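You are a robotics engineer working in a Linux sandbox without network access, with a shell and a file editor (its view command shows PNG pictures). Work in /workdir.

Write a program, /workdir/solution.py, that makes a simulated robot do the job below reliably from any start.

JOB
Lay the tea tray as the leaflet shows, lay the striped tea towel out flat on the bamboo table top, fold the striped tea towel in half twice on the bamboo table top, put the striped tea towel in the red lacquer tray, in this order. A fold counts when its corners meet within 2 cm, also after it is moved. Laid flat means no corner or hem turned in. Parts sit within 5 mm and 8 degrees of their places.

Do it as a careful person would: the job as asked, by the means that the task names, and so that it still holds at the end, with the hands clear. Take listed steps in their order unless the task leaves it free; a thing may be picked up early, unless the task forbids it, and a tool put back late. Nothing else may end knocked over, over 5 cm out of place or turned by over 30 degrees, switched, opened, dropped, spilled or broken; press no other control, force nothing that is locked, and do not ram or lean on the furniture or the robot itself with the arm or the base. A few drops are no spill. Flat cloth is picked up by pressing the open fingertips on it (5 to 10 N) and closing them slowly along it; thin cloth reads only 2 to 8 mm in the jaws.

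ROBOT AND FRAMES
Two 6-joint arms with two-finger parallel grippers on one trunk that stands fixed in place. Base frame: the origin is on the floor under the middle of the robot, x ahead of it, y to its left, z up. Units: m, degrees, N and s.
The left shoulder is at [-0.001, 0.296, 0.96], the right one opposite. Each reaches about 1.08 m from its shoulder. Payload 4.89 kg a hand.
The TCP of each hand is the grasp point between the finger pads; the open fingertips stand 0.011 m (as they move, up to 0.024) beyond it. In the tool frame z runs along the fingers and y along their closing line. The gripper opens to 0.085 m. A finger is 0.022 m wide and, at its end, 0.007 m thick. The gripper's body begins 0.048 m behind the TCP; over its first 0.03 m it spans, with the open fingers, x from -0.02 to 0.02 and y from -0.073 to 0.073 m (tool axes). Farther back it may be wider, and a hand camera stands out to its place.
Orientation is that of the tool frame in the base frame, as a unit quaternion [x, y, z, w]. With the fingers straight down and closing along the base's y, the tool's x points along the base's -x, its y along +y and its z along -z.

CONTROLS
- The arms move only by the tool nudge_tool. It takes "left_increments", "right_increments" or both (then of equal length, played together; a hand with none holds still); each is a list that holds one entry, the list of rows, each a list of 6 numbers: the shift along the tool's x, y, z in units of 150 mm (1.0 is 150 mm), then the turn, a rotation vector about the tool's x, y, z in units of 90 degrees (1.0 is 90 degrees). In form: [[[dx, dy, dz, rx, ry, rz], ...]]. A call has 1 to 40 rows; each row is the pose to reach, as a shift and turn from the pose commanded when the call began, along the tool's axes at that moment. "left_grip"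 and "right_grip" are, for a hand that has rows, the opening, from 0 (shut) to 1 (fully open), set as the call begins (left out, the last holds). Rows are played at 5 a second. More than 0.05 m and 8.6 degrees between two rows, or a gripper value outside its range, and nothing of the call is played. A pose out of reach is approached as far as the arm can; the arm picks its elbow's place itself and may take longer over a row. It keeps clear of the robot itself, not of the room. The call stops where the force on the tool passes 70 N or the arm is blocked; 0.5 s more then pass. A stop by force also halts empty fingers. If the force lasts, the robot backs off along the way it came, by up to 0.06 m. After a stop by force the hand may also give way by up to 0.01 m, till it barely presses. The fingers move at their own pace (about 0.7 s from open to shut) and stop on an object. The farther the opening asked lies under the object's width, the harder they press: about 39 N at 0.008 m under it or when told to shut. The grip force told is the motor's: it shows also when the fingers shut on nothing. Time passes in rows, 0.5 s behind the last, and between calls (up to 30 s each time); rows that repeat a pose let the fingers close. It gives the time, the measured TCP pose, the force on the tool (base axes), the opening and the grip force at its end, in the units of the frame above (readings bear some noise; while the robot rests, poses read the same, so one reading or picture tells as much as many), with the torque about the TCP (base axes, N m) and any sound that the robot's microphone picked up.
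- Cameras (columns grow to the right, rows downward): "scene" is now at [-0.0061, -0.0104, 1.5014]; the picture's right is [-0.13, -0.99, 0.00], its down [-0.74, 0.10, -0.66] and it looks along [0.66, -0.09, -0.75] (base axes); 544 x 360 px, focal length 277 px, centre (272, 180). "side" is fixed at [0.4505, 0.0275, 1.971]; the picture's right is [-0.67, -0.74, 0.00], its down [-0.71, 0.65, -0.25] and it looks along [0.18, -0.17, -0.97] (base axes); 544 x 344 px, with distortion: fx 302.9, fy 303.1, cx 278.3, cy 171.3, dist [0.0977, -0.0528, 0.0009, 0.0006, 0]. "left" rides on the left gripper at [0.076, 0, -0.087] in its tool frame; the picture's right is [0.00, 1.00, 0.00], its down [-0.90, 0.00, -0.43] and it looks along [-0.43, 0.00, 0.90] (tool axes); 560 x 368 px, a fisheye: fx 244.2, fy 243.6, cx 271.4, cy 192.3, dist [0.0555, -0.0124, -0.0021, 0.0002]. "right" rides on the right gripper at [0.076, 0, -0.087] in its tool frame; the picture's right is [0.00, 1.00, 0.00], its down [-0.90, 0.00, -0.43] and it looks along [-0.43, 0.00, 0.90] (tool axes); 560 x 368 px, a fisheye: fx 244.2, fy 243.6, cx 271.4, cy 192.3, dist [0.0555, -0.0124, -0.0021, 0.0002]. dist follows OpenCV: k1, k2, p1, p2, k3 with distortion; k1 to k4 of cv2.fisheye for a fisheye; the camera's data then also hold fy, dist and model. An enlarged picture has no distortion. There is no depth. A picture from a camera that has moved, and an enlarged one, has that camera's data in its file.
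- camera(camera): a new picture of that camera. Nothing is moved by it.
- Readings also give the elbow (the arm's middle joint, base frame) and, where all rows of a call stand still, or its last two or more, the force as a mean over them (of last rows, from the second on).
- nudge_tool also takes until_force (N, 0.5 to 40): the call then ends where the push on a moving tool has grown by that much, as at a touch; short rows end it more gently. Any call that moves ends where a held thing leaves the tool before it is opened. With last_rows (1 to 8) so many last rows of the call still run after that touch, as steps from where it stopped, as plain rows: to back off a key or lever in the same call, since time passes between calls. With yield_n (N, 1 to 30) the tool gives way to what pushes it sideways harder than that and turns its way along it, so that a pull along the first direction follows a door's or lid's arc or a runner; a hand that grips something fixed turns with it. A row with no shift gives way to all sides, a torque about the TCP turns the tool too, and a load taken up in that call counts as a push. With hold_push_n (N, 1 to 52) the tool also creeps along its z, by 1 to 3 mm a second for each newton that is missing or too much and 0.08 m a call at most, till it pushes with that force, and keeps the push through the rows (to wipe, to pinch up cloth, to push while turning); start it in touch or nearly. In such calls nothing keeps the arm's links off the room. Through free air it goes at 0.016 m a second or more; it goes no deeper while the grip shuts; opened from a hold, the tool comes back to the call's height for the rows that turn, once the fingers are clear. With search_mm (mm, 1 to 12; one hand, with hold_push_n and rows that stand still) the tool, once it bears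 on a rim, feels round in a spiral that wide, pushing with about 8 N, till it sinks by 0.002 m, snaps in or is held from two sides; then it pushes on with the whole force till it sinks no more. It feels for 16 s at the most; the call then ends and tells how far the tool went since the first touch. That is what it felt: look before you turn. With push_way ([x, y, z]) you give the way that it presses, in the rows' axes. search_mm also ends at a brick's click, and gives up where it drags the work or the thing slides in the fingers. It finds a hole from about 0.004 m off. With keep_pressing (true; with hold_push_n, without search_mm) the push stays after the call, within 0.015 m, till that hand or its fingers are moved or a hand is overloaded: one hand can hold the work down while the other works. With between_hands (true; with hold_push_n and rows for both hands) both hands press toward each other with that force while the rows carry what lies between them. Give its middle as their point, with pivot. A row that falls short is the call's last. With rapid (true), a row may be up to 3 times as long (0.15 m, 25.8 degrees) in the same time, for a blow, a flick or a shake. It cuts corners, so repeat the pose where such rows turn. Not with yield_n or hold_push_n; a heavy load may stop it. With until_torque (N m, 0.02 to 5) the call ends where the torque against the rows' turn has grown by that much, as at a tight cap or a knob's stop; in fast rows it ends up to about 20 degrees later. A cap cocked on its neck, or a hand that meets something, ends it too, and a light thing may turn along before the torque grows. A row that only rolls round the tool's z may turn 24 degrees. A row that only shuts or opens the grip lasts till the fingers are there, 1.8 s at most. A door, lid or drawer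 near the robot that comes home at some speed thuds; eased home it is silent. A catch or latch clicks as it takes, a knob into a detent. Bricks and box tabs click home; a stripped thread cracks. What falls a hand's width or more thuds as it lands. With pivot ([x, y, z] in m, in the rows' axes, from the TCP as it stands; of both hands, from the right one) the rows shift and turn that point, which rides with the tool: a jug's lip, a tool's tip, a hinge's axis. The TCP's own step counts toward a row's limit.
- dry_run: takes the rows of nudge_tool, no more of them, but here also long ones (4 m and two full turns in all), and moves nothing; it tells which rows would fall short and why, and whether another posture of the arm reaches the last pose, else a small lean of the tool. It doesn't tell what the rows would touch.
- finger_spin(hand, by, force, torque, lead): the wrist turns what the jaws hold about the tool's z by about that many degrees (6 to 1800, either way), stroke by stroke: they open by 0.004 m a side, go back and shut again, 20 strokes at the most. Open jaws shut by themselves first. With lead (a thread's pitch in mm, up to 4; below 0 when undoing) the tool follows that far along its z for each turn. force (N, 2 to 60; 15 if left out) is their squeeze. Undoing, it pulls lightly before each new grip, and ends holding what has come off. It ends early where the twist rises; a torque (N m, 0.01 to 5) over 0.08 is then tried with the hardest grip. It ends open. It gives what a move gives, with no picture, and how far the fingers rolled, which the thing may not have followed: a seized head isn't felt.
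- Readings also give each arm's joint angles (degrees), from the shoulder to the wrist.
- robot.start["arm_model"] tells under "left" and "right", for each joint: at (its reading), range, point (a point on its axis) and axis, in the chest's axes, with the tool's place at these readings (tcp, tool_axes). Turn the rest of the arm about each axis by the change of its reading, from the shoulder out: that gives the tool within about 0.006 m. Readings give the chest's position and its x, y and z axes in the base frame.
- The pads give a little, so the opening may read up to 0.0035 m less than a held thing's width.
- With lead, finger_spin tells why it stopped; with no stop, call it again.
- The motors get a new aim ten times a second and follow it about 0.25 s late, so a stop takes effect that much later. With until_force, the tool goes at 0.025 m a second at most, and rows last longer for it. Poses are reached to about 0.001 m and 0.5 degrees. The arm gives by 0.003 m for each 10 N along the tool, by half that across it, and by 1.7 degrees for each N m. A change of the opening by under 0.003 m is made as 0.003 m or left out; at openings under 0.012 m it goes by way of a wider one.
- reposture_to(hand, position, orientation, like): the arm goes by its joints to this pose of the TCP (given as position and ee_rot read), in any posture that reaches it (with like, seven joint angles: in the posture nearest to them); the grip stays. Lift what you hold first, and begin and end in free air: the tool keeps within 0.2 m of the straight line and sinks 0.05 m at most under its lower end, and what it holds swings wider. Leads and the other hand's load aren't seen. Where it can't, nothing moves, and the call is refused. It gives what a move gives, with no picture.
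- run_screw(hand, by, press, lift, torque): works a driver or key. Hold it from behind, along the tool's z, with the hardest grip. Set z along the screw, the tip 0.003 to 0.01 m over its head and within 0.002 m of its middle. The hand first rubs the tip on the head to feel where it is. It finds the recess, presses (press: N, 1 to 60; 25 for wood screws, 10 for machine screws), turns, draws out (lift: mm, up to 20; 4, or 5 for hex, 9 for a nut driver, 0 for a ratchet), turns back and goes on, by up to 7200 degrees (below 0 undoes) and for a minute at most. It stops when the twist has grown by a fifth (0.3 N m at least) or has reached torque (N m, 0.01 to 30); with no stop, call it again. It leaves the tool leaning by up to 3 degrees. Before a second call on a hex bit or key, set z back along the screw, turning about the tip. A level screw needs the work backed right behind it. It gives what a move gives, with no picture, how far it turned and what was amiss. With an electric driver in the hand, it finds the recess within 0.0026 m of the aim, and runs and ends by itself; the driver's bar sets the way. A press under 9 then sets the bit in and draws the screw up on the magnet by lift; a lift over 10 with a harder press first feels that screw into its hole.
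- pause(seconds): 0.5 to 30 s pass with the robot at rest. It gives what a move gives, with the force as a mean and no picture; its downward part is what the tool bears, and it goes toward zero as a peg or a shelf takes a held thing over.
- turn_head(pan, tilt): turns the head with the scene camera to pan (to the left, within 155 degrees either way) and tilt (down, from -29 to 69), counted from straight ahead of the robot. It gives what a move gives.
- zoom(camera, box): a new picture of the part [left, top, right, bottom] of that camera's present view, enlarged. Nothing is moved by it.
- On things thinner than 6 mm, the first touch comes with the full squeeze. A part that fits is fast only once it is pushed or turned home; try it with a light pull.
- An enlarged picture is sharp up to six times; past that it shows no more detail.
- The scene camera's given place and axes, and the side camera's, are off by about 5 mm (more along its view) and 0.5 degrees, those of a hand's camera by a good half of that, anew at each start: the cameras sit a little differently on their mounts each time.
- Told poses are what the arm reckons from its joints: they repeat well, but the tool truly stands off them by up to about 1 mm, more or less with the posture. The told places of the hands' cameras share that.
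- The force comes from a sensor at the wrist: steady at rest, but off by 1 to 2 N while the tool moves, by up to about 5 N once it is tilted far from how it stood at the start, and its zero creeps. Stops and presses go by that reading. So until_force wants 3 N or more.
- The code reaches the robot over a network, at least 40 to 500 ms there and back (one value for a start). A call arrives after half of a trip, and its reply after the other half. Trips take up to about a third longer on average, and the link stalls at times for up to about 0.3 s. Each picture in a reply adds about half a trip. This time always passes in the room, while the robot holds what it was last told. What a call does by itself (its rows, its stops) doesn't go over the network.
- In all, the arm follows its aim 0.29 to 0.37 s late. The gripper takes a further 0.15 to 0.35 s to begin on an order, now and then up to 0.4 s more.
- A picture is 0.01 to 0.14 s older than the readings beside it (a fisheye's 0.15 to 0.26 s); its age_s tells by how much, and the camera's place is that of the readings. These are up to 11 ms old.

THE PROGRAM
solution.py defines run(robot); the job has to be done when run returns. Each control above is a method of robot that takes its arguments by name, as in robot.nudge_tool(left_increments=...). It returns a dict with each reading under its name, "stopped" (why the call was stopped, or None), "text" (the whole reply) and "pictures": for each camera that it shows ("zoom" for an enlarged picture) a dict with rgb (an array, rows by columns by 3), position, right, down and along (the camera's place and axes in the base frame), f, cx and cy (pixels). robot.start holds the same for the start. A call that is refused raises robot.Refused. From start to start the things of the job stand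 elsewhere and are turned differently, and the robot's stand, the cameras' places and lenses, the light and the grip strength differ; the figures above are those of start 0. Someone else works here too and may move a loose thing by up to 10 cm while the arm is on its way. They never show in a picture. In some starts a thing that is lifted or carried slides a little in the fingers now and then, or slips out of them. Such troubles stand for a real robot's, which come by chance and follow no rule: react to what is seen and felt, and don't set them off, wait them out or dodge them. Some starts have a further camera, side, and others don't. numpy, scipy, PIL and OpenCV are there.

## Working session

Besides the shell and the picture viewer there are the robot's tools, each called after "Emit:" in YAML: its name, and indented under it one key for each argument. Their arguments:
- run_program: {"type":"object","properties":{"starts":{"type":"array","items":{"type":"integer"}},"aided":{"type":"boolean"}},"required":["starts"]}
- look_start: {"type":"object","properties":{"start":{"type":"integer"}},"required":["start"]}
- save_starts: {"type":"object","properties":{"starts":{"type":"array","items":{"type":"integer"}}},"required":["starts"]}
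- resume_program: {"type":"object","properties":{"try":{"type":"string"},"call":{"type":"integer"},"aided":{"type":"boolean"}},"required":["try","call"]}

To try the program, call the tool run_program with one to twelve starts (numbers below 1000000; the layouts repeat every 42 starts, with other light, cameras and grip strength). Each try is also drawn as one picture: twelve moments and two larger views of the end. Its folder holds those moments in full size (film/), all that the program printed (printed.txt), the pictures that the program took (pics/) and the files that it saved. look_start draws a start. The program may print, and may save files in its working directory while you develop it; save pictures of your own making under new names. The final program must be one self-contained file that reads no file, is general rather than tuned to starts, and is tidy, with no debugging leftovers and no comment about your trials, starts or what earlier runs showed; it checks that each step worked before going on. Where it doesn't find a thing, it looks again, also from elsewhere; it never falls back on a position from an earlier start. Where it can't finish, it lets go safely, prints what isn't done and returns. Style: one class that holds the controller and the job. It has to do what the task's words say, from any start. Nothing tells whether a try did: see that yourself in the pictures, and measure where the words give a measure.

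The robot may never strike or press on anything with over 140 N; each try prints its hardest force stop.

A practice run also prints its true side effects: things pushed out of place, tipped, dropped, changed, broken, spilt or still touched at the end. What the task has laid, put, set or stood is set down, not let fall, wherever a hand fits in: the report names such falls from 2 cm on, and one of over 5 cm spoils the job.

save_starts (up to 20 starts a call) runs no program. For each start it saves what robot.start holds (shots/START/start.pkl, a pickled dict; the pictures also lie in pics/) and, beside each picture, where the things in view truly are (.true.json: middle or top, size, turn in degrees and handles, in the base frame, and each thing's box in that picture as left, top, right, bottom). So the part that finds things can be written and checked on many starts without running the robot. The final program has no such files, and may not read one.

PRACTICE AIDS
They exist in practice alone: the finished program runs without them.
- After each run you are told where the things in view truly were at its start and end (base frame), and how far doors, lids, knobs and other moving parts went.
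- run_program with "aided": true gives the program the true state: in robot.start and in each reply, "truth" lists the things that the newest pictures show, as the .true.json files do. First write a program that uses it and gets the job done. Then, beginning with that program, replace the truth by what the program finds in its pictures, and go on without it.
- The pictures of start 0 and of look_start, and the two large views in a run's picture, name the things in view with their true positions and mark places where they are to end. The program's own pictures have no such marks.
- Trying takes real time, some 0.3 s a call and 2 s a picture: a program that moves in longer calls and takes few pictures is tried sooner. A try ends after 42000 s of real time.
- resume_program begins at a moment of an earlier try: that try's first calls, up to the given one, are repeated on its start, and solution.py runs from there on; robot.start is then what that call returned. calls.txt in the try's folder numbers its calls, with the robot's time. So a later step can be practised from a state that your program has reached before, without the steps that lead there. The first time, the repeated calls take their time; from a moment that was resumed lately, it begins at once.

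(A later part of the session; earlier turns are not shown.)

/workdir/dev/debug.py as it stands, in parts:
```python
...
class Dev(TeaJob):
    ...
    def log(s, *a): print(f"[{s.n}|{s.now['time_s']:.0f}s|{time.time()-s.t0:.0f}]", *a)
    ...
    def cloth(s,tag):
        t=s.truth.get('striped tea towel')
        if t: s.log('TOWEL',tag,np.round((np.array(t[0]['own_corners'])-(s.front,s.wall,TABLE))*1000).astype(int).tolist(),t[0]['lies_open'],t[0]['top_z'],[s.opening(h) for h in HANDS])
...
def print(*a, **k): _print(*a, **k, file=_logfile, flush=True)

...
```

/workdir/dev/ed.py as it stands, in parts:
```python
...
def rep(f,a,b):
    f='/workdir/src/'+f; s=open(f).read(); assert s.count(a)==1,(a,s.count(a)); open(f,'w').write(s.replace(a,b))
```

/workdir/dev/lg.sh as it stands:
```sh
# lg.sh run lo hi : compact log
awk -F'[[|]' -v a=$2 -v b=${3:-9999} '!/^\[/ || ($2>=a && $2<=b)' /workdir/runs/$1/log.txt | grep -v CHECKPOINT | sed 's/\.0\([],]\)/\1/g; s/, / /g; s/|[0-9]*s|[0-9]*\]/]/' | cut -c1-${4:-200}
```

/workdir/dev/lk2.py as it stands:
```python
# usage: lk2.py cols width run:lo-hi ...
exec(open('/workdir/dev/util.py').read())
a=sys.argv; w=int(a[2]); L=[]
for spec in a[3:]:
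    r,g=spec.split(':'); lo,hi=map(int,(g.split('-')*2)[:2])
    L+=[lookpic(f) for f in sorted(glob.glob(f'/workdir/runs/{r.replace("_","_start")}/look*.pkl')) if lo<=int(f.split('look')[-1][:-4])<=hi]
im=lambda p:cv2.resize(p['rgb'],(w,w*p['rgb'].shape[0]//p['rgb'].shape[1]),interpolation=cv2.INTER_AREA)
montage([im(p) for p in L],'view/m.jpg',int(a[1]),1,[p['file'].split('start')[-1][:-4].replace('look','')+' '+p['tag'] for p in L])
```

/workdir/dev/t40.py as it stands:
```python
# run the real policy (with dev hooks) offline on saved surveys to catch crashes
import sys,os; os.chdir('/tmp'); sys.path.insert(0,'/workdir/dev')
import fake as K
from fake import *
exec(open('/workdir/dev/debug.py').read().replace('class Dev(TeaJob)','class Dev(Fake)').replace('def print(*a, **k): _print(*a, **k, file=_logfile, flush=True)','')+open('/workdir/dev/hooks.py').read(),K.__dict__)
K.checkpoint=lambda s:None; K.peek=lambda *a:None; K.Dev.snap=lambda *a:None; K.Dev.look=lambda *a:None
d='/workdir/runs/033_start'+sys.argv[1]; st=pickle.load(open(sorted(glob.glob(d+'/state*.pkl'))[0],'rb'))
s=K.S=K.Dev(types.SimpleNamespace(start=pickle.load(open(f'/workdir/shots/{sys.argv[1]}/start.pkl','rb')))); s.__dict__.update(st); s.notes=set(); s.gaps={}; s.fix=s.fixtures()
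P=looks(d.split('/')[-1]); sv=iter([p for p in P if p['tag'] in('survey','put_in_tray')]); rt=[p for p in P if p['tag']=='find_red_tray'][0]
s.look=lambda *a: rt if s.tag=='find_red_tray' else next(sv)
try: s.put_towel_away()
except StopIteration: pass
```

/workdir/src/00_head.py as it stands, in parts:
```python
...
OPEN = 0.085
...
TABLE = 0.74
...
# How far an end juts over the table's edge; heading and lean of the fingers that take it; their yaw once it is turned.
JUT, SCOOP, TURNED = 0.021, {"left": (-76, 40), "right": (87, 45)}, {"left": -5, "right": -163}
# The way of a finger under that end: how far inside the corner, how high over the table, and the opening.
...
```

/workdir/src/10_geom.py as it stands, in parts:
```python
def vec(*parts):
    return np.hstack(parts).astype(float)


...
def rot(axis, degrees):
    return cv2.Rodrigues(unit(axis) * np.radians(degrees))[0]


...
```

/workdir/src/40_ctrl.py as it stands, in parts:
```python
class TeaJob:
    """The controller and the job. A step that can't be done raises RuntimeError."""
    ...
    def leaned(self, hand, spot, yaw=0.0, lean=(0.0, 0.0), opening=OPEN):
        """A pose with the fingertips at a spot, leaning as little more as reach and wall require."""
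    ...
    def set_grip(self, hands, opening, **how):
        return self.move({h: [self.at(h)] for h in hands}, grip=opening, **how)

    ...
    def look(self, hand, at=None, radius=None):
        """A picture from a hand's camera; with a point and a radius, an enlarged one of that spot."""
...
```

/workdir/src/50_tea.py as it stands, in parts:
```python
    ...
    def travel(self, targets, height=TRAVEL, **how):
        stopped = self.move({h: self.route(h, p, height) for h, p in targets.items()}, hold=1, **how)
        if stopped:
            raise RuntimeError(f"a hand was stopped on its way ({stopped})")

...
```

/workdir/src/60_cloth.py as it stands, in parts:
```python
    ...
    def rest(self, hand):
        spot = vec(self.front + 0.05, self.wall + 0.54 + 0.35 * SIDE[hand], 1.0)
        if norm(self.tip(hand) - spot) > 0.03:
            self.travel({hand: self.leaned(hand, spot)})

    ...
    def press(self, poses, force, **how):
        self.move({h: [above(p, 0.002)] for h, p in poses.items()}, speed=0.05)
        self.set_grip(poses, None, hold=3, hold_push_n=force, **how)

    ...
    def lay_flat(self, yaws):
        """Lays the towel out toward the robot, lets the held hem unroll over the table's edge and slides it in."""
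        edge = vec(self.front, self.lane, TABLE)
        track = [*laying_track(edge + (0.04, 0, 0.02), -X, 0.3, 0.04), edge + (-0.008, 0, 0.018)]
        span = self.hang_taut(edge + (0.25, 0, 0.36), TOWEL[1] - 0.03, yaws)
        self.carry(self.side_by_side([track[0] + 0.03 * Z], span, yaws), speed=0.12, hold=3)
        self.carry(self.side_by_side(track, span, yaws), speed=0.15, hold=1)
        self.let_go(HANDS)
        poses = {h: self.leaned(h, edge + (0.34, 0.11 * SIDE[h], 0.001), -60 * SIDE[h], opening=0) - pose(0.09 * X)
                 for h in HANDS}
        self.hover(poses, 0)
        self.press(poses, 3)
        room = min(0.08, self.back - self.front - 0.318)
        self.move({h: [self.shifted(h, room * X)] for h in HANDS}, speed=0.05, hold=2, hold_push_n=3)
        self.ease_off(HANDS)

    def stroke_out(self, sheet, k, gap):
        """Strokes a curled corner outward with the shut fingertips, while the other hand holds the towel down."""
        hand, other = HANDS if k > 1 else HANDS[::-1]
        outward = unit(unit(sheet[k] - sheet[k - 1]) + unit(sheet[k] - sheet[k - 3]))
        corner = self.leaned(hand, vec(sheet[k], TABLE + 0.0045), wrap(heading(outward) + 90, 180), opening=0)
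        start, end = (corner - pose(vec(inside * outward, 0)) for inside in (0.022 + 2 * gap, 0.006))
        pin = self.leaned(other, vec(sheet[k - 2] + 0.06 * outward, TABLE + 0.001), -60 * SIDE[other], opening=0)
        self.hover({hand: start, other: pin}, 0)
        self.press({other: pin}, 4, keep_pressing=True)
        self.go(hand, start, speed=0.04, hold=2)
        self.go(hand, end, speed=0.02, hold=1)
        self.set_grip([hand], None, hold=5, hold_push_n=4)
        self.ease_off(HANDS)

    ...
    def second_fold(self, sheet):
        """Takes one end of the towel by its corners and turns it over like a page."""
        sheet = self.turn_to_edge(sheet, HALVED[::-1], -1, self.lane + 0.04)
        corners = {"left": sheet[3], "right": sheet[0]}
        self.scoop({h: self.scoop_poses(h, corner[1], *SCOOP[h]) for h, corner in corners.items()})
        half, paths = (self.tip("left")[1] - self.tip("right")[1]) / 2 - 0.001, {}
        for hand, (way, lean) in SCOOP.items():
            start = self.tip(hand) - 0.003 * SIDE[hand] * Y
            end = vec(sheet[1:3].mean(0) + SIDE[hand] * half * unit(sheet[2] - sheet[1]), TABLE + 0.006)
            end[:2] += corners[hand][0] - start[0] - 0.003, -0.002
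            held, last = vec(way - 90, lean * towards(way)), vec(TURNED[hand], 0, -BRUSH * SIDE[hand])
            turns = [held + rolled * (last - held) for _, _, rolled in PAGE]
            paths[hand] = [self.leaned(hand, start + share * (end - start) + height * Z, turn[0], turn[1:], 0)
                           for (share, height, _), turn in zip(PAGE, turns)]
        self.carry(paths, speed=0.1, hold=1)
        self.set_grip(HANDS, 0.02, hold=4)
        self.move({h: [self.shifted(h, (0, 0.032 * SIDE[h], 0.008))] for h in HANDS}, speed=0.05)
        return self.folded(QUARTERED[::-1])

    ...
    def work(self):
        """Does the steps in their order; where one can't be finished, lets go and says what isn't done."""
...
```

```bash
cd /workdir && cp -r src src_051 && cat dev/ed.py && cat dev/mk.sh && cd dev && cat > p_tmp.py <<'E'
from ed import *
rep('00_head.py','JUT, SCOOP, TURNED = 0.021, {"left": (-76, 40)','JUT, SCOOP, TURNED = 0.025, {"left": (-86, 40)')
rep('60_cloth.py','start[0] - 0.003, -0.002','start[0] - 0.003, 0.002')
rep('60_cloth.py','self.set_grip(poses, None, hold=3, hold_push_n=force, **how)','self.set_grip(poses, None, hold=6, hold_push_n=force, **how)')
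rep('60_cloth.py','self.press(poses, 3)','self.press(poses, 5)')
rep('60_cloth.py','speed=0.05, hold=2, hold_push_n=3)','speed=0.05, hold=2, hold_push_n=5)')
rep('60_cloth.py','self.press({other: pin}, 4, keep_pressing=True)','self.press({other: pin}, 7, keep_pressing=True)')
rep('60_cloth.py','self.set_grip([hand], None, hold=5, hold_push_n=4)','self.set_grip([hand], None, hold=6, hold_push_n=6)')
E
python3 p_tmp.py && python3 t32.py | cut -c1-200
```

```text
def sub(f,a,b,new):
    f='/workdir/src/'+f; s=open(f).read(); i=s.index(a); j=s.index(b,i) if b else len(s); open(f,'w').write(s[:i]+new+s[j:])
def rep(f,a,b):
    f='/workdir/src/'+f; s=open(f).read(); assert s.count(a)==1,(a,s.count(a)); open(f,'w').write(s.replace(a,b))
cd /workdir; cat src/[0-8]*.py dev/debug.py dev/hooks.py $1 > solution.py; python3 -c "import ast;ast.parse(open('solution.py').read())"
((0.335, -0.585, (0.15, 0.765), 0), None, set(), {('room', 'right', 'second_fold', 'scoop'): (0.004), ('room', 'left', 'second_fold', 'scoop'): (0.002), ('room', 'left', 'put_in_tray', 'scoop'): (0.01
((0.535, -0.69, (0.3, 0.76), -19), None, set(), {('room', 'right', 'second_fold', 'scoop'): (0.002), ('room', 'left', 'second_fold', 'scoop'): (0.002), ('room', 'left', 'put_in_tray', 'carry'): (0.0),
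((0.335, -0.69, (0.23, 0.76), -24), None, set(), {('room', 'right', 'second_fold', 'scoop'): (0.004), ('room', 'left', 'second_fold', 'scoop'): (0.002), ('room', 'left', 'put_in_tray', 'carry'): (0.00
((0.535, -0.585, (0.15, 0.79), -5), None, set(), {('room', 'right', 'second_fold', 'scoop'): (0.002), ('room', 'left', 'second_fold', 'scoop'): (0.002), ('room', 'left', 'put_in_tray', 'settle_in_tray
((0.38, -0.585, (0.31, 0.8), 18), None, set(), {('room', 'right', 'second_fold', 'scoop'): (0.002), ('room', 'left', 'second_fold', 'scoop'): (0.002), ('room', 'left', 'put_in_tray', 'scoop'): (0.015)
((0.38, -0.64, (0.14, 0.75), 2), None, set(), {('room', 'right', 'second_fold', 'scoop'): (0.002), ('room', 'left', 'second_fold', 'scoop'): (0.002), ('room', 'left', 'put_in_tray', 'scoop'): (0.012),
((0.485, -0.64, (0.3, 0.76), -3), None, set(), {('room', 'right', 'second_fold', 'scoop'): (0.002), ('room', 'left', 'second_fold', 'scoop'): (0.002), ('room', 'left', 'put_in_tray', 'carry'): (0.0), 
((0.535, -0.635, (0.3, 0.8), 18), None, set(), {('room', 'right', 'second_fold', 'scoop'): (0.002), ('room', 'left', 'second_fold', 'scoop'): (0.002)}, [[-27, -16, -31]])
```

```bash
cd /workdir && cat > dev/e24.py <<'E'
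LIMIT=1200
def closeup(s,spot):
    old,s.tag=s.tag,'close'
    s.rest('right')
    s.travel({'left':s.leaned('left',vec(spot[0]+.056,spot[1],TABLE+.1))},TABLE+.09,grip=OPEN)
    s.look('left',vec(spot,TABLE+.008),.045); s.tag=old; s.cloth('close')
def second_fold(s,sheet):
    r=TeaJob.second_fold(s,sheet); closeup(s,r[2]-(.012,.012)); return r
Dev.second_fold=second_fold
def press(s,poses,force,**k):
    TeaJob.press(s,poses,force,**k); s.log('   push',force,[s.now[h+'_force'][2] for h in poses])
Dev.press=press
def run(robot):
    global S
    s=S=Dev(robot)
    try:
        s.work(); s.log('END')
        m,t=s.red_tray; closeup(s,m+rot(Z,t)[:2,:2]@(.06,.075))
    except Exception: print(traceback.format_exc())
E
sh dev/mk.sh dev/e24.py && python3 dev/t40.py 29 | tail -3 | cut -c1-200
```

```text
[113|0s|10] pinch {'left': [0.754, 0.1694, 0.7649, 30.0, 0.0, 0.0]}  [0.003]
[113|0s|10] take_outermost ['view', 30, 0.01] -> left
[113|0s|10] put_towel_down [] -> None
```

Emit:
run_program:
  starts: [7,9,11,12,16,18,27,31,23,13,6,8]
  aided: true

```text
start 7: the program ran to its end; ended at 705 s after 318 calls; force stops 0; side effects: none; picture: runs/052_start7/film.png
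truly, at the start (base frame, m): clay teapot middle [0.611, -0.482, 0.767], turned -93.0 degrees; teapot lid middle [0.523, -0.516, 0.754], turned 176.0 degrees; small tea cup middle [0.523, -0.408, 0.756], turned 121.0 degrees; small tea cup middle [0.594, -0.199, 0.756], turned -47.0 degrees; small tea cup middle [0.571, -0.313, 0.756], turned -130.0 degrees; striped tea towel middle [0.741, -0.169, 0.759], its own corners [[0.749, -0.056, 0.741], [0.702, -0.162, 0.741], [0.732, -0.285, 0.741], [0.846, -0.081, 0.741]], 27% lying open; bamboo table top top [0.784, -0.12, 0.74], turned -90.0 degrees; towel tray top [0.665, 0.193, 0.744], turned -81.0 degrees; red lacquer tray middle [0.665, 0.193, 0.749], turned -81.0 degrees; tea tray middle [0.734, -0.435, 0.751], turned -90.0 degrees
truly, at the end (base frame, m): clay teapot middle [0.735, -0.495, 0.785], turned -90.0 degrees; teapot lid middle [0.735, -0.494, 0.82], turned 176.0 degrees; small tea cup middle [0.7, -0.418, 0.774], turned 118.0 degrees; small tea cup middle [0.7, -0.357, 0.774], turned -48.0 degrees; small tea cup middle [0.761, -0.388, 0.774], turned -130.0 degrees; striped tea towel middle [0.668, 0.198, 0.749], its own corners [[0.722, 0.291, 0.749], [0.715, 0.294, 0.751], [0.725, 0.294, 0.751], [0.716, 0.294, 0.755]], 26% lying open; bamboo table top top [0.784, -0.12, 0.74], turned -90.0 degrees; towel tray top [0.665, 0.193, 0.744], turned -81.0 degrees; red lacquer tray middle [0.665, 0.193, 0.749], turned -81.0 degrees; tea tray middle [0.734, -0.435, 0.751], turned -90.0 degrees

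start 9: the program ran to its end; ended at 583 s after 247 calls; force stops 0; side effects: none; picture: runs/052_start9/film.png
truly, at the start (base frame, m): clay teapot middle [0.602, -0.446, 0.767], turned -84.0 degrees; teapot lid middle [0.516, -0.447, 0.754], turned -68.0 degrees; small tea cup middle [0.49, -0.362, 0.756], turned -81.0 degrees; small tea cup middle [0.643, -0.216, 0.756], turned 89.0 degrees; small tea cup middle [0.526, -0.222, 0.756], turned -35.0 degrees; striped tea towel middle [0.667, -0.064, 0.761], its own corners [[0.662, 0.049, 0.741], [0.632, -0.071, 0.741], [0.688, -0.179, 0.741], [0.764, 0.015, 0.774]], 23% lying open; bamboo table top top [0.784, -0.12, 0.74], turned -90.0 degrees; towel tray top [0.696, 0.198, 0.744], turned -98.0 degrees; red lacquer tray middle [0.696, 0.198, 0.749], turned -98.0 degrees; tea tray middle [0.734, -0.435, 0.751], turned -90.0 degrees
truly, at the end (base frame, m): clay teapot middle [0.734, -0.496, 0.785], turned -91.0 degrees; teapot lid middle [0.735, -0.495, 0.82], turned -67.0 degrees; small tea cup middle [0.7, -0.42, 0.774], turned -81.0 degrees; small tea cup middle [0.76, -0.39, 0.774], turned 88.0 degrees; small tea cup middle [0.7, -0.355, 0.774], turned -35.0 degrees; striped tea towel middle [0.648, -0.108, 0.744], its own corners [[0.503, -0.036, 0.743], [0.765, -0.001, 0.754], [0.805, -0.258, 0.741], [0.466, -0.204, 0.748]], 78% lying open; bamboo table top top [0.784, -0.12, 0.74], turned -90.0 degrees; towel tray top [0.696, 0.198, 0.744], turned -98.0 degrees; red lacquer tray middle [0.696, 0.198, 0.749], turned -98.0 degrees

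start 11: the program ran to its end; ended at 737 s after 290 calls; force stops 0; side effects: none; picture: runs/052_start11/film.png
truly, at the start (base frame, m): clay teapot middle [0.568, -0.492, 0.767], turned -92.0 degrees; teapot lid middle [0.475, -0.537, 0.754], turned 150.0 degrees; small tea cup middle [0.521, -0.37, 0.756], turned -5.0 degrees; small tea cup middle [0.493, -0.226, 0.756], turned -169.0 degrees; small tea cup middle [0.609, -0.314, 0.756], turned -73.0 degrees; striped tea towel middle [0.639, -0.099, 0.761], its own corners [[0.674, 0.008, 0.741], [0.6, -0.09, 0.741], [0.616, -0.218, 0.741], [0.745, -0.041, 0.741]], 24% lying open; bamboo table top top [0.784, -0.12, 0.74], turned -90.0 degrees; towel tray top [0.645, 0.167, 0.744], turned -83.0 degrees; red lacquer tray middle [0.645, 0.167, 0.749], turned -83.0 degrees; tea tray middle [0.734, -0.435, 0.751], turned -90.0 degrees
truly, at the end (base frame, m): clay teapot middle [0.733, -0.493, 0.785], turned -90.0 degrees; teapot lid middle [0.732, -0.492, 0.82], turned 151.0 degrees; small tea cup middle [0.701, -0.419, 0.774], turned -5.0 degrees; small tea cup middle [0.699, -0.356, 0.774], turned -168.0 degrees; small tea cup middle [0.76, -0.387, 0.774], turned -73.0 degrees; striped tea towel middle [0.528, -0.17, 0.757], its own corners [[0.59, -0.14, 0.741], [0.581, -0.054, 0.75], [0.547, -0.182, 0.784], [0.496, -0.116, 0.765]], 26% lying open; bamboo table top top [0.784, -0.12, 0.74], turned -90.0 degrees; towel tray top [0.645, 0.167, 0.744], turned -83.0 degrees; red lacquer tray middle [0.645, 0.167, 0.749], turned -83.0 degrees; leaflet middle [0.957, -0.278, 0.873], turned -85.0 degrees

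start 12: the program ran to its end; ended at 599 s after 266 calls; force stops 0; side effects: none; picture: runs/052_start12/film.png
truly, at the start (base frame, m): clay teapot middle [0.595, -0.522, 0.767], turned -85.0 degrees; teapot lid middle [0.5, -0.485, 0.754], turned 109.0 degrees; small tea cup middle [0.499, -0.274, 0.756], turned -19.0 degrees; small tea cup middle [0.484, -0.382, 0.756], turned 6.0 degrees; small tea cup middle [0.602, -0.37, 0.756], turned -97.0 degrees; striped tea towel middle [0.748, -0.158, 0.758], its own corners [[0.764, -0.031, 0.741], [0.705, -0.145, 0.742], [0.754, -0.277, 0.741], [0.803, -0.103, 0.754]], 24% lying open; bamboo table top top [0.784, -0.12, 0.74], turned -90.0 degrees; towel tray top [0.649, 0.164, 0.744], turned -88.0 degrees; red lacquer tray middle [0.649, 0.164, 0.749], turned -88.0 degrees; tea tray middle [0.734, -0.435, 0.751], turned -90.0 degrees
truly, at the end (base frame, m): clay teapot middle [0.733, -0.495, 0.785], turned -90.0 degrees; teapot lid middle [0.732, -0.494, 0.82], turned 112.0 degrees; small tea cup middle [0.7, -0.356, 0.774], turned -19.0 degrees; small tea cup middle [0.7, -0.416, 0.774], turned 10.0 degrees; small tea cup middle [0.759, -0.387, 0.774], turned -97.0 degrees; striped tea towel middle [0.652, 0.168, 0.748], its own corners [[0.718, 0.257, 0.746], [0.713, 0.255, 0.745], [0.714, 0.257, 0.756], [0.716, 0.256, 0.749]], 26% lying open; bamboo table top top [0.784, -0.12, 0.74], turned -90.0 degrees; towel tray top [0.649, 0.164, 0.744], turned -88.0 degrees; red lacquer tray middle [0.649, 0.164, 0.749], turned -88.0 degrees; tea tray middle [0.734, -0.435, 0.751], turned -90.0 degrees

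start 16: the program ran to its end; ended at 631 s after 275 calls; force stops 0; side effects: none; picture: runs/052_start16/film.png
truly, at the start (base frame, m): clay teapot middle [0.594, -0.468, 0.767], turned -88.0 degrees; teapot lid middle [0.497, -0.507, 0.754], turned -124.0 degrees; small tea cup middle [0.496, -0.425, 0.756], turned -100.0 degrees; small tea cup middle [0.528, -0.216, 0.756], turned -176.0 degrees; small tea cup middle [0.685, -0.263, 0.756], turned 53.0 degrees; striped tea towel middle [0.694, -0.056, 0.761], its own corners [[0.688, 0.055, 0.741], [0.654, -0.061, 0.742], [0.687, -0.172, 0.741], [0.7, 0.007, 0.77]], 19% lying open; bamboo table top top [0.784, -0.12, 0.74], turned -90.0 degrees; towel tray top [0.66, 0.197, 0.744], turned -88.0 degrees; red lacquer tray middle [0.66, 0.197, 0.749], turned -88.0 degrees; tea tray middle [0.734, -0.435, 0.751], turned -90.0 degrees
truly, at the end (base frame, m): clay teapot middle [0.733, -0.493, 0.785], turned -90.0 degrees; teapot lid middle [0.732, -0.493, 0.82], turned -125.0 degrees; small tea cup middle [0.701, -0.418, 0.774], turned -100.0 degrees; small tea cup middle [0.699, -0.356, 0.777], turned -172.0 degrees; small tea cup middle [0.76, -0.387, 0.774], turned 54.0 degrees; striped tea towel middle [0.557, -0.124, 0.751], its own corners [[0.44, -0.251, 0.741], [0.697, -0.117, 0.741], [0.732, -0.082, 0.748], [0.462, -0.225, 0.759]], 36% lying open; bamboo table top top [0.784, -0.12, 0.74], turned -90.0 degrees; towel tray top [0.66, 0.197, 0.744], turned -88.0 degrees; red lacquer tray middle [0.66, 0.197, 0.749], turned -88.0 degrees

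start 18: the program ran to its end; ended at 687 s after 328 calls; force stops 0; side effects: tea towel on the floor; picture: runs/052_start18/film.png
truly, at the start (base frame, m): clay teapot middle [0.608, -0.544, 0.767], turned -95.0 degrees; teapot lid middle [0.492, -0.556, 0.754], turned -85.0 degrees; small tea cup middle [0.489, -0.401, 0.756], turned -76.0 degrees; small tea cup middle [0.57, -0.404, 0.756], turned 63.0 degrees; small tea cup middle [0.529, -0.31, 0.756], turned -56.0 degrees; striped tea towel middle [0.745, -0.158, 0.762], its own corners [[0.713, -0.049, 0.741], [0.713, -0.17, 0.742], [0.782, -0.264, 0.741], [0.757, -0.107, 0.767]], 20% lying open; bamboo table top top [0.784, -0.17, 0.74], turned -90.0 degrees; towel tray top [0.626, 0.116, 0.744], turned -81.0 degrees; red lacquer tray middle [0.626, 0.116, 0.749], turned -81.0 degrees; tea tray middle [0.734, -0.485, 0.751], turned -90.0 degrees
truly, at the end (base frame, m): clay teapot middle [0.736, -0.544, 0.785], turned -89.0 degrees; teapot lid middle [0.736, -0.545, 0.82], turned -70.0 degrees; small tea cup middle [0.7, -0.468, 0.774], turned -76.0 degrees; small tea cup middle [0.759, -0.438, 0.774], turned 63.0 degrees; small tea cup middle [0.701, -0.405, 0.774], turned -56.0 degrees; striped tea towel middle [0.438, -0.268, 0.016], its own corners [[0.43, -0.36, 0.01], [0.358, -0.247, 0.016], [0.446, -0.395, 0.02], [0.49, -0.223, 0.001]], 21% lying open; bamboo table top top [0.784, -0.17, 0.74], turned -90.0 degrees; towel tray top [0.626, 0.116, 0.744], turned -81.0 degrees; red lacquer tray middle [0.626, 0.116, 0.749], turned -81.0 degrees; tea tray middle [0.734, -0.485, 0.751], turned -90.0 degrees

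start 27: the program ran to its end; ended at 673 s after 289 calls; force stops 0; side effects: none; picture: runs/052_start27/film.png
truly, at the start (base frame, m): clay teapot middle [0.587, -0.589, 0.767], turned -121.0 degrees; teapot lid middle [0.465, -0.662, 0.754], turned -166.0 degrees; small tea cup middle [0.48, -0.55, 0.756], turned 99.0 degrees; small tea cup middle [0.543, -0.259, 0.756], turned 128.0 degrees; small tea cup middle [0.591, -0.427, 0.756], turned 79.0 degrees; striped tea towel middle [0.683, -0.184, 0.76], its own corners [[0.679, -0.062, 0.741], [0.641, -0.175, 0.741], [0.681, -0.297, 0.741], [0.739, -0.103, 0.761]], 25% lying open; bamboo table top top [0.784, -0.22, 0.74], turned -90.0 degrees; towel tray top [0.666, 0.101, 0.744], turned -99.0 degrees; red lacquer tray middle [0.666, 0.101, 0.749], turned -99.0 degrees
truly, at the end (base frame, m): clay teapot middle [0.734, -0.595, 0.785], turned -91.0 degrees; teapot lid middle [0.733, -0.595, 0.82], turned -166.0 degrees; small tea cup middle [0.7, -0.517, 0.774], turned 99.0 degrees; small tea cup middle [0.7, -0.455, 0.774], turned 128.0 degrees; small tea cup middle [0.758, -0.487, 0.774], turned 79.0 degrees; striped tea towel middle [0.51, -0.217, 0.751], its own corners [[0.514, -0.446, 0.75], [0.493, -0.124, 0.741], [0.495, -0.027, 0.752], [0.532, -0.181, 0.757]], 23% lying open; bamboo table top top [0.784, -0.22, 0.74], turned -90.0 degrees; towel tray top [0.666, 0.101, 0.744], turned -99.0 degrees; red lacquer tray middle [0.666, 0.101, 0.749], turned -99.0 degrees

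start 31: the program ran to its end; ended at 804 s after 327 calls; force stops 0; side effects: none; picture: runs/052_start31/film.png
truly, at the start (base frame, m): clay teapot middle [0.705, -0.525, 0.767], turned -81.0 degrees; teapot lid middle [0.597, -0.575, 0.754], turned -110.0 degrees; small tea cup middle [0.609, -0.47, 0.756], turned -90.0 degrees; small tea cup middle [0.588, -0.355, 0.756], turned 156.0 degrees; small tea cup middle [0.692, -0.287, 0.756], turned -22.0 degrees; striped tea towel middle [0.773, -0.124, 0.759], its own corners [[0.764, -0.008, 0.741], [0.745, -0.134, 0.741], [0.798, -0.23, 0.741], [0.893, -0.062, 0.749]], 24% lying open; bamboo table top top [0.884, -0.17, 0.74], turned -90.0 degrees; towel tray top [0.828, 0.135, 0.744], turned -105.0 degrees
truly, at the end (base frame, m): clay teapot middle [0.835, -0.546, 0.785], turned -90.0 degrees; teapot lid middle [0.836, -0.547, 0.82], turned -105.0 degrees; small tea cup middle [0.861, -0.44, 0.774], turned -91.0 degrees; small tea cup middle [0.8, -0.407, 0.774], turned 157.0 degrees; small tea cup middle [0.801, -0.469, 0.774], turned -18.0 degrees; striped tea towel middle [0.837, 0.133, 0.748], its own corners [[0.92, 0.205, 0.745], [0.912, 0.208, 0.753], [0.922, 0.203, 0.753], [0.911, 0.206, 0.755]], 26% lying open; bamboo table top top [0.884, -0.17, 0.74], turned -90.0 degrees; towel tray top [0.828, 0.135, 0.744], turned -105.0 degrees; red lacquer tray middle [0.828, 0.135, 0.749], turned -105.0 degrees; tea tray middle [0.834, -0.485, 0.751], turned -90.0 degrees; leaflet middle [1.083, -0.24, 0.873], turned -83.0 degrees

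start 23: the program ran to its end; ended at 577 s after 235 calls; force stops 0; side effects: none; picture: runs/052_start23/film.png
truly, at the start (base frame, m): clay teapot middle [0.646, -0.538, 0.767], turned -79.0 degrees; teapot lid middle [0.537, -0.574, 0.754], turned 32.0 degrees; small tea cup middle [0.528, -0.496, 0.756], turned -93.0 degrees; small tea cup middle [0.617, -0.422, 0.756], turned -87.0 degrees; small tea cup middle [0.625, -0.276, 0.756], turned -49.0 degrees; striped tea towel middle [0.7, -0.121, 0.759], its own corners [[0.733, -0.01, 0.741], [0.658, -0.117, 0.741], [0.634, -0.225, 0.741], [0.821, -0.155, 0.741]], 24% lying open; bamboo table top top [0.834, -0.17, 0.74], turned -90.0 degrees; towel tray top [0.733, 0.145, 0.744], turned -91.0 degrees; red lacquer tray middle [0.733, 0.145, 0.749], turned -91.0 degrees
truly, at the end (base frame, m): clay teapot middle [0.784, -0.544, 0.785], turned -91.0 degrees; teapot lid middle [0.784, -0.544, 0.82], turned 31.0 degrees; small tea cup middle [0.75, -0.467, 0.774], turned -92.0 degrees; small tea cup middle [0.81, -0.438, 0.774], turned -87.0 degrees; small tea cup middle [0.753, -0.405, 0.774], turned -49.0 degrees; striped tea towel middle [0.589, -0.191, 0.756], its own corners [[0.65, -0.101, 0.753], [0.575, -0.238, 0.747], [0.641, -0.148, 0.753], [0.684, -0.114, 0.741]], 23% lying open; bamboo table top top [0.834, -0.17, 0.74], turned -90.0 degrees; towel tray top [0.733, 0.145, 0.744], turned -91.0 degrees; red lacquer tray middle [0.733, 0.145, 0.749], turned -91.0 degrees

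start 13: the program ran to its end; ended at 598 s after 279 calls; force stops 0; side effects: none; picture: runs/052_start13/film.png
truly, at the start (base frame, m): clay teapot middle [0.546, -0.538, 0.767], turned -94.0 degrees; teapot lid middle [0.448, -0.578, 0.754], turned 37.0 degrees; small tea cup middle [0.445, -0.483, 0.756], turned 44.0 degrees; small tea cup middle [0.558, -0.32, 0.756], turned -103.0 degrees; small tea cup middle [0.47, -0.365, 0.756], turned -71.0 degrees; striped tea towel middle [0.715, -0.18, 0.762], its own corners [[0.69, -0.063, 0.741], [0.679, -0.193, 0.741], [0.737, -0.295, 0.741], [0.78, -0.136, 0.782]], 22% lying open; bamboo table top top [0.734, -0.17, 0.74], turned -90.0 degrees; towel tray top [0.619, 0.125, 0.744], turned -114.0 degrees; red lacquer tray middle [0.619, 0.125, 0.749], turned -114.0 degrees; tea tray middle [0.684, -0.485, 0.751], turned -90.0 degrees
truly, at the end (base frame, m): clay teapot middle [0.685, -0.545, 0.785], turned -90.0 degrees; teapot lid middle [0.686, -0.546, 0.82], turned 27.0 degrees; small tea cup middle [0.65, -0.471, 0.774], turned 44.0 degrees; small tea cup middle [0.711, -0.44, 0.774], turned -102.0 degrees; small tea cup middle [0.65, -0.408, 0.774], turned -71.0 degrees; striped tea towel middle [0.624, 0.123, 0.748], its own corners [[0.725, 0.165, 0.745], [0.722, 0.168, 0.751], [0.721, 0.172, 0.752], [0.718, 0.176, 0.753]], 27% lying open; bamboo table top top [0.734, -0.17, 0.74], turned -90.0 degrees; towel tray top [0.619, 0.125, 0.744], turned -114.0 degrees; red lacquer tray middle [0.619, 0.125, 0.749], turned -114.0 degrees; tea tray middle [0.684, -0.485, 0.751], turned -90.0 degrees

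start 6: the program ran to its end; ended at 822 s after 364 calls; force stops 0; side effects: none; picture: runs/052_start6/film.png
truly, at the start (base frame, m): clay teapot middle [0.687, -0.609, 0.767], turned 62.0 degrees; teapot lid middle [0.559, -0.62, 0.754], turned -34.0 degrees; small tea cup middle [0.581, -0.49, 0.756], turned -111.0 degrees; small tea cup middle [0.666, -0.449, 0.756], turned 121.0 degrees; small tea cup middle [0.772, -0.358, 0.756], turned 86.0 degrees; striped tea towel middle [0.81, -0.229, 0.762], its own corners [[0.774, -0.117, 0.741], [0.774, -0.245, 0.741], [0.854, -0.331, 0.741], [0.926, -0.161, 0.751]], 25% lying open; bamboo table top top [0.884, -0.22, 0.74], turned -90.0 degrees; towel tray top [0.725, 0.075, 0.744], turned -86.0 degrees; red lacquer tray middle [0.725, 0.075, 0.749], turned -86.0 degrees
truly, at the end (base frame, m): clay teapot middle [0.833, -0.596, 0.785], turned -90.0 degrees; teapot lid middle [0.832, -0.596, 0.82], turned -33.0 degrees; small tea cup middle [0.799, -0.454, 0.774], turned -111.0 degrees; small tea cup middle [0.8, -0.518, 0.774], turned 120.0 degrees; small tea cup middle [0.859, -0.487, 0.774], turned 86.0 degrees; striped tea towel middle [0.651, -0.182, 0.74], its own corners [[0.799, -0.093, 0.741], [0.79, -0.098, 0.753], [0.512, -0.107, 0.713], [0.514, -0.105, 0.717]], 49% lying open; bamboo table top top [0.884, -0.22, 0.74], turned -90.0 degrees; towel tray top [0.725, 0.076, 0.744], turned -86.0 degrees; red lacquer tray middle [0.725, 0.076, 0.749], turned -86.0 degrees; leaflet middle [1.034, -0.377, 0.873], turned -86.0 degrees

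start 8: the program ran to its end; ended at 623 s after 281 calls; force stops 0; side effects: none; picture: runs/052_start8/film.png
truly, at the start (base frame, m): clay teapot middle [0.593, -0.569, 0.767], turned -103.0 degrees; teapot lid middle [0.478, -0.639, 0.754], turned 170.0 degrees; small tea cup middle [0.502, -0.568, 0.756], turned -91.0 degrees; small tea cup middle [0.572, -0.383, 0.756], turned -13.0 degrees; small tea cup middle [0.5, -0.295, 0.756], turned -27.0 degrees; striped tea towel middle [0.749, -0.217, 0.761], its own corners [[0.777, -0.1, 0.741], [0.714, -0.203, 0.741], [0.746, -0.324, 0.741], [0.808, -0.193, 0.769]], 22% lying open; bamboo table top top [0.784, -0.22, 0.74], turned -90.0 degrees; towel tray top [0.585, 0.105, 0.744], turned -95.0 degrees; red lacquer tray middle [0.585, 0.105, 0.749], turned -95.0 degrees
truly, at the end (base frame, m): clay teapot middle [0.735, -0.595, 0.785], turned -90.0 degrees; teapot lid middle [0.736, -0.595, 0.82], turned 170.0 degrees; small tea cup middle [0.701, -0.517, 0.777], turned -93.0 degrees; small tea cup middle [0.76, -0.488, 0.774], turned -13.0 degrees; small tea cup middle [0.702, -0.457, 0.774], turned -27.0 degrees; striped tea towel middle [0.587, 0.111, 0.748], its own corners [[0.668, 0.183, 0.747], [0.663, 0.183, 0.745], [0.665, 0.187, 0.759], [0.667, 0.188, 0.748]], 26% lying open; bamboo table top top [0.784, -0.22, 0.74], turned -90.0 degrees; towel tray top [0.585, 0.105, 0.744], turned -95.0 degrees; red lacquer tray middle [0.585, 0.105, 0.749], turned -95.0 degrees; tea tray middle [0.734, -0.535, 0.751], turned -90.0 degrees
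```

```bash
cd /workdir; python3 dev/f5.py 052 | cut -c1-600; python3 dev/f3.py 052 | cut -c1-230
```

```text
6: TEA@110 D O F flat@168 s flat@179 h17/11 h17/11 h17/11 h17/11 h16/10 [234: the towel would not come to lie at th] p p D O F flat@305 h17/11 h17/11 h16/11 h16/11 h16 [360: the towel would not come to lie at th] p KeyError: 'time'
7: TEA@92 D O F flat@150 s D O F flat@214 h7 h7 h8 q12 q10 q16 q10 TEA@315 **END@316 1331s**
     
8: TEA@108 D O F flat@166 s flat@177 h5 h7 h11 q14 q12 q17/9 q15 TEA@278 **END@279 1084s**
     
9: TEA@92 D O D [153: the towel has left the fingers.] p p p p D O KeyError: 'time'
11: TEA@92 D O F flat@150 s flat@161 h12 h11 h12 q20/16 q19/15 q21/17 q16X [256: the towel came to lie untidily in the] p p KeyError: 'time'
12: TEA@104 D O F flat@162 h5 h5 h7 q8 q8 q9 q11 TEA@263 **END@264 1027s**
     
13: TEA@117 D O F flat@175 h15 h15 h14 q16 q15 q18/13 q15 TEA@276 **END@277 1025s**
     
16: TEA@102 D O D p p p D p p p p KeyError: 'time'
18: TEA@92 D O F O F D p p p [263: the fingers got no hold of the towel.] p [265: the towel was not found.] p [275: the towel was not found.] p [285: the towel was not found.] p [295: the towel was not found.] p [305: the towel was not found.] p [315: the towel was not found.] p Stopped, as the towel would not stay neatly folded. Not done: spreading and fold p **END@326 1275s**
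     
23: TEA@92 D O F flat@150 s flat@161 h26/25X [176: the fold came out uneven.] p p p p KeyError: 'time'
27: TEA@88 D O F flat@146 h7 h7 h11 q18/17 q16 q15 q14X [241: the towel came to lie untidily in the] p p p D KeyError: 'time'
31: TEA@154 D O F flat@212 s flat@223 h23/16 h23/16 h23/16 q14 q14 q22/13 q13 TEA@324 **END@325 1240s**
     
052_11 205 Fy [-1, -1, -3, 1] span [136 134] jut [[-15 -5] [-19 -6]] in hand [[-2 12 13] [-5 13 16]] laid [[-15 -7] [-18 -5]] end [[-7 3] [-15 4]] base moved [1 24]
052_12 206 Fy [-3, 1, -7, 5] span [138 135] jut [[-19 2] [-20 -5]] in hand [[-3 11 14] [-5 11 13]] laid [[-14 -7] [-6 -9]] end [[-4 -3] [-4 -4]] base moved [-1 6]
052_13 219 Fy [0, 1, 0, 0] span [141 139] jut [[-24 -3] [-20 -3]] in hand [[-10 11 14] [-6 13 15]] laid [[-17 -5] [-18 -6]] end [[-7 1] [-11 3]] base moved [1 21]
052_27 190 Fy [-9, 2, -8, 3] span [133 132] jut [[-17 6] [-23 -3]] in hand [[-1 15 18] [-7 13 15]] laid [[-22 0] [-11 -4]] end [[-15 7] [-4 2]] base moved [4 18]
052_31 267 Fy [-4, 4, -3, 3] span [137 135] jut [[-23 0] [-16 0]] in hand [[-8 13 16] [-1 14 15]] laid [[-12 -8] [-13 -9]] end [[-2 -4] [-7 -5]] base moved [-6 10]
052_7 258 Fy [-3, 2, -3, 3] span [136 135] jut [[-23 -2] [-17 -2]] in hand [[-9 13 17] [-2 13 14]] laid [[-8 -7] [-10 -9]] end [[1 -3] [-4 -3]] base moved [-5 2]
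052_8 221 Fy [-5, 4, -5, 3] span [136 134] jut [[-21 3] [-21 -8]] in hand [[-6 13 16] [-9 12 14]] laid [[-13 -3] [-3 -5]] end [[-5 6] [-2 2]] base moved [3 13]
```

```bash
cd /workdir && sh dev/lg.sh 052_start18 140 270 210; python3 dev/lk2.py 6 300 052_18:120-275
```

```text
[144]    push 5 [4.2 5.5]
[147] lay_flat [{'left': -90 'right': 90.0}] -> None
[150] TOWEL check0 [[374 605 6] [61 568 1] [26 297 1] [379 314 1]] 0.97 0.757 [0 0.0852]
[150] SHEET False ([357 292 350 297] 0.0216 [5 2 1 29]) area 0.982
[153]    push 8 [8.7 7.9]
[154] pinch {'left': [0.7793 -0.0521 0.7649 -87.4819 0 -0] 'right': [0.7911 -0.3135 0.7649 94.1583 -0 0]}  [0.0029 0.0048]
[154] take_edge [{'left': [[0.8085 -0.0328] [0.0439 -0.999] [-0.999 -0.0439]] 'right': [[0.8223 -0.3292] [-0.0725 0.9974] [-0.9974 -0.0725]]}] -> {'left': -90 'right': 90.0}
[156] TOWEL carry [[112 587 355] [122 579 65] [116 295 56] [104 310 352]] 0.1 1.121 [0.0029 0.0024]
[158] TOWEL carry [[107 599 356] [99 582 67] [102 297 59] [104 300 356]] 0.06 1.125 [0.0029 0.0024]
[158] hang_taut [[0.535 -0.1918 1.11] 0.268 {'left': -90 'right': 90.0}] -> 0.263
[160] TOWEL carry [[349 598 1] [45 584 13] [33 299 1] [341 303 1]] 0.88 0.77 [0.0029 0.0024]
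[162] draw_over_edge [{'left': -90 'right': 90.0}] -> None
[165] TOWEL check0 [[349 597 1] [45 584 12] [33 299 1] [346 302 1]] 0.9 0.77 [0.0499 0.0852]
[165] SHEET False ([332 295 334 295] 0.0027 [4 1 2 11]) area 0.937
[168]    push 8 [8.5 8.7]
[169] pinch {'left': [0.4957 -0.0617 0.7649 -89.8174 0 -0] 'right': [0.4974 -0.3223 0.7649 91.5828 -0 0]}  [0.0029 0.0024]
[169] take_edge [{'left': [[0.4657 -0.0438] [0.0032 -1] [1 0.0032]] 'right': [[0.468 -0.3412] [-0.0276 0.9996] [0.9996 0.0276]]}] -> {'left': -90 'right': 90.0}
[171] TOWEL carry [[242 599 48] [248 570 356] [246 305 344] [231 308 49]] 0.11 1.113 [0.0024 0.0024]
[173] TOWEL carry [[241 598 50] [247 582 360] [246 297 346] [233 306 50]] 0.06 1.115 [0.0024 0.0024]
[173] hang_taut [[0.685 -0.1918 1.1] 0.268 {'left': -90 'right': 90.0}] -> 0.262
[175] TOWEL carry [[386 602 50] [378 580 359] [376 298 343] [358 311 47]] 0.07 1.114 [0.0024 0.0024]
[177] TOWEL carry [[265 596 1] [-10 579 17] [-11 298 5] [266 299 1]] 0.83 0.774 [0.0024 0.0024]
[182]    push 5 [5.6 4.6]
[185] lay_flat [{'left': -90 'right': 90.0}] -> None
[188] TOWEL check0 [[344 596 1] [43 580 10] [25 297 1] [343 301 1]] 0.94 0.755 [0 0.0852]
[188] SHEET False ([337 295 334 297] 0.0029 [3 2 2 13]) area 0.948
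[191]    push 8 [6.4 7.8]
[192] pinch {'left': [0.4881 -0.078 0.7665 -33.5275 8.3362 -5.5234] 'right': [0.7729 -0.3173 0.7665 132.6815 -6.7792 7.3513]}  [0.0024 0.004]
[192] take_ends ['view'] -> True
[194] TOWEL carry [[287 467 92] [273 690 318] [303 545 110] [267 303 317]] 0.19 1.07 [0.0019 0.0032]
[196] TOWEL carry [[274 474 122] [272 721 322] [258 544 139] [261 279 312]] 0.17 1.073 [0.0019 0.0032]
[196] hang_taut [[0.7032 -0.1318 1.0578] 0.4335 {'left': -90 'right': 90}] -> 0.3981
[198] TOWEL carry [[235 404 1] [76 619 20] [237 450 1] [64 182 9]] 0.45 0.769 [0.0019 0.0032]
[200] lay_doubled [] -> None
[203] TOWEL check0 [[244 422 1] [68 630 24] [246 469 2] [26 233 1]] 0.46 0.765 [0.0499 0.0852]
[203] SHEET False ([259 84 243 415] 0.0086 [1 1 1 1]) area 0.467
[203] put_leaflet_back ['view'] -> None
[203] take_short_edge ['view'] -> None
[206]    push 8 [7.8]
[207] pinch {'right': [0.6665 -0.1693 0.7649 30 0 0]}  [0.0024]
[207] take_outermost ['view' 30 0.01] -> right
[214] put_towel_down [] -> None
[216] TOWEL check0 [[87 345 22] [173 450 13] [57 339 23] [214 407 13]] 0.22 0.781 [0.0499 0.0852]
[216] SHEET False ([77 236 207 169] 0.0181 [16 3 42 2]) area 0.228
[219]    push 8 [7.5]
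[220] pinch {'right': [0.602 -0.2218 0.7649 45 0 0]}  [0.0024]
[220] take_outermost ['view' 45 0.035] -> right
[228] put_towel_down [] -> None
[230] TOWEL check0 [[94 373 1] [60 377 22] [107 325 5] [49 324 8]] 0.21 0.781 [0.0499 0.0852]
[230] SHEET False ([126 152 161 189] 0.0136 [28 2 20 12]) area 0.211
[233]    push 8 [8]
[234] pinch {'right': [0.602 -0.2203 0.7649 30 0 0]}  [0.0076]
[234] take_outermost ['view' 30 0.01] -> right
[241] put_towel_down [] -> None
[243] TOWEL check0 [[45 302 27] [98 375 1] [78 278 16] [-6 283 0]] 0.22 0.794 [0.0499 0.0848]
[243] SHEET False ([103 168 150 140] 0.0298 [7 28 20 3]) area 0.181
[246]    push 8 [8.1]
[247] pinch {'right': [0.521 -0.2818 0.7649 45 0 0]}  [0.006]
[247] take_outermost ['view' 45 0.035] -> right
[253]    push 8 [6.6]
[255] STOP stopped in row 4 (right hand): the held thing left the tool; the commanded pose is now the measured one
[258]    push 8 [8.3]
[263] pinch {'right': [0.47 -0.2773 0.7649 -45 0 -0]} retry [0.0499]
Taking the towel anew: the fingers got no hold of the towel.
[263] put_towel_down [] -> None
[265] find_red_tray [] -> [[0.6257 0.1157] 8.8068]
Taking the towel anew: the towel was not found.
Taking the towel anew: the towel was not found.
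Taking the towel anew: the towel was not found.
Taking the towel anew: the towel was not found.
Taking the towel anew: the towel was not found.
Taking the towel anew: the towel was not found.
Stopped as the towel would not stay neatly folded. Not done: spreading and folding the towel into the red tray; seeing that the tea tray is still laid.
```

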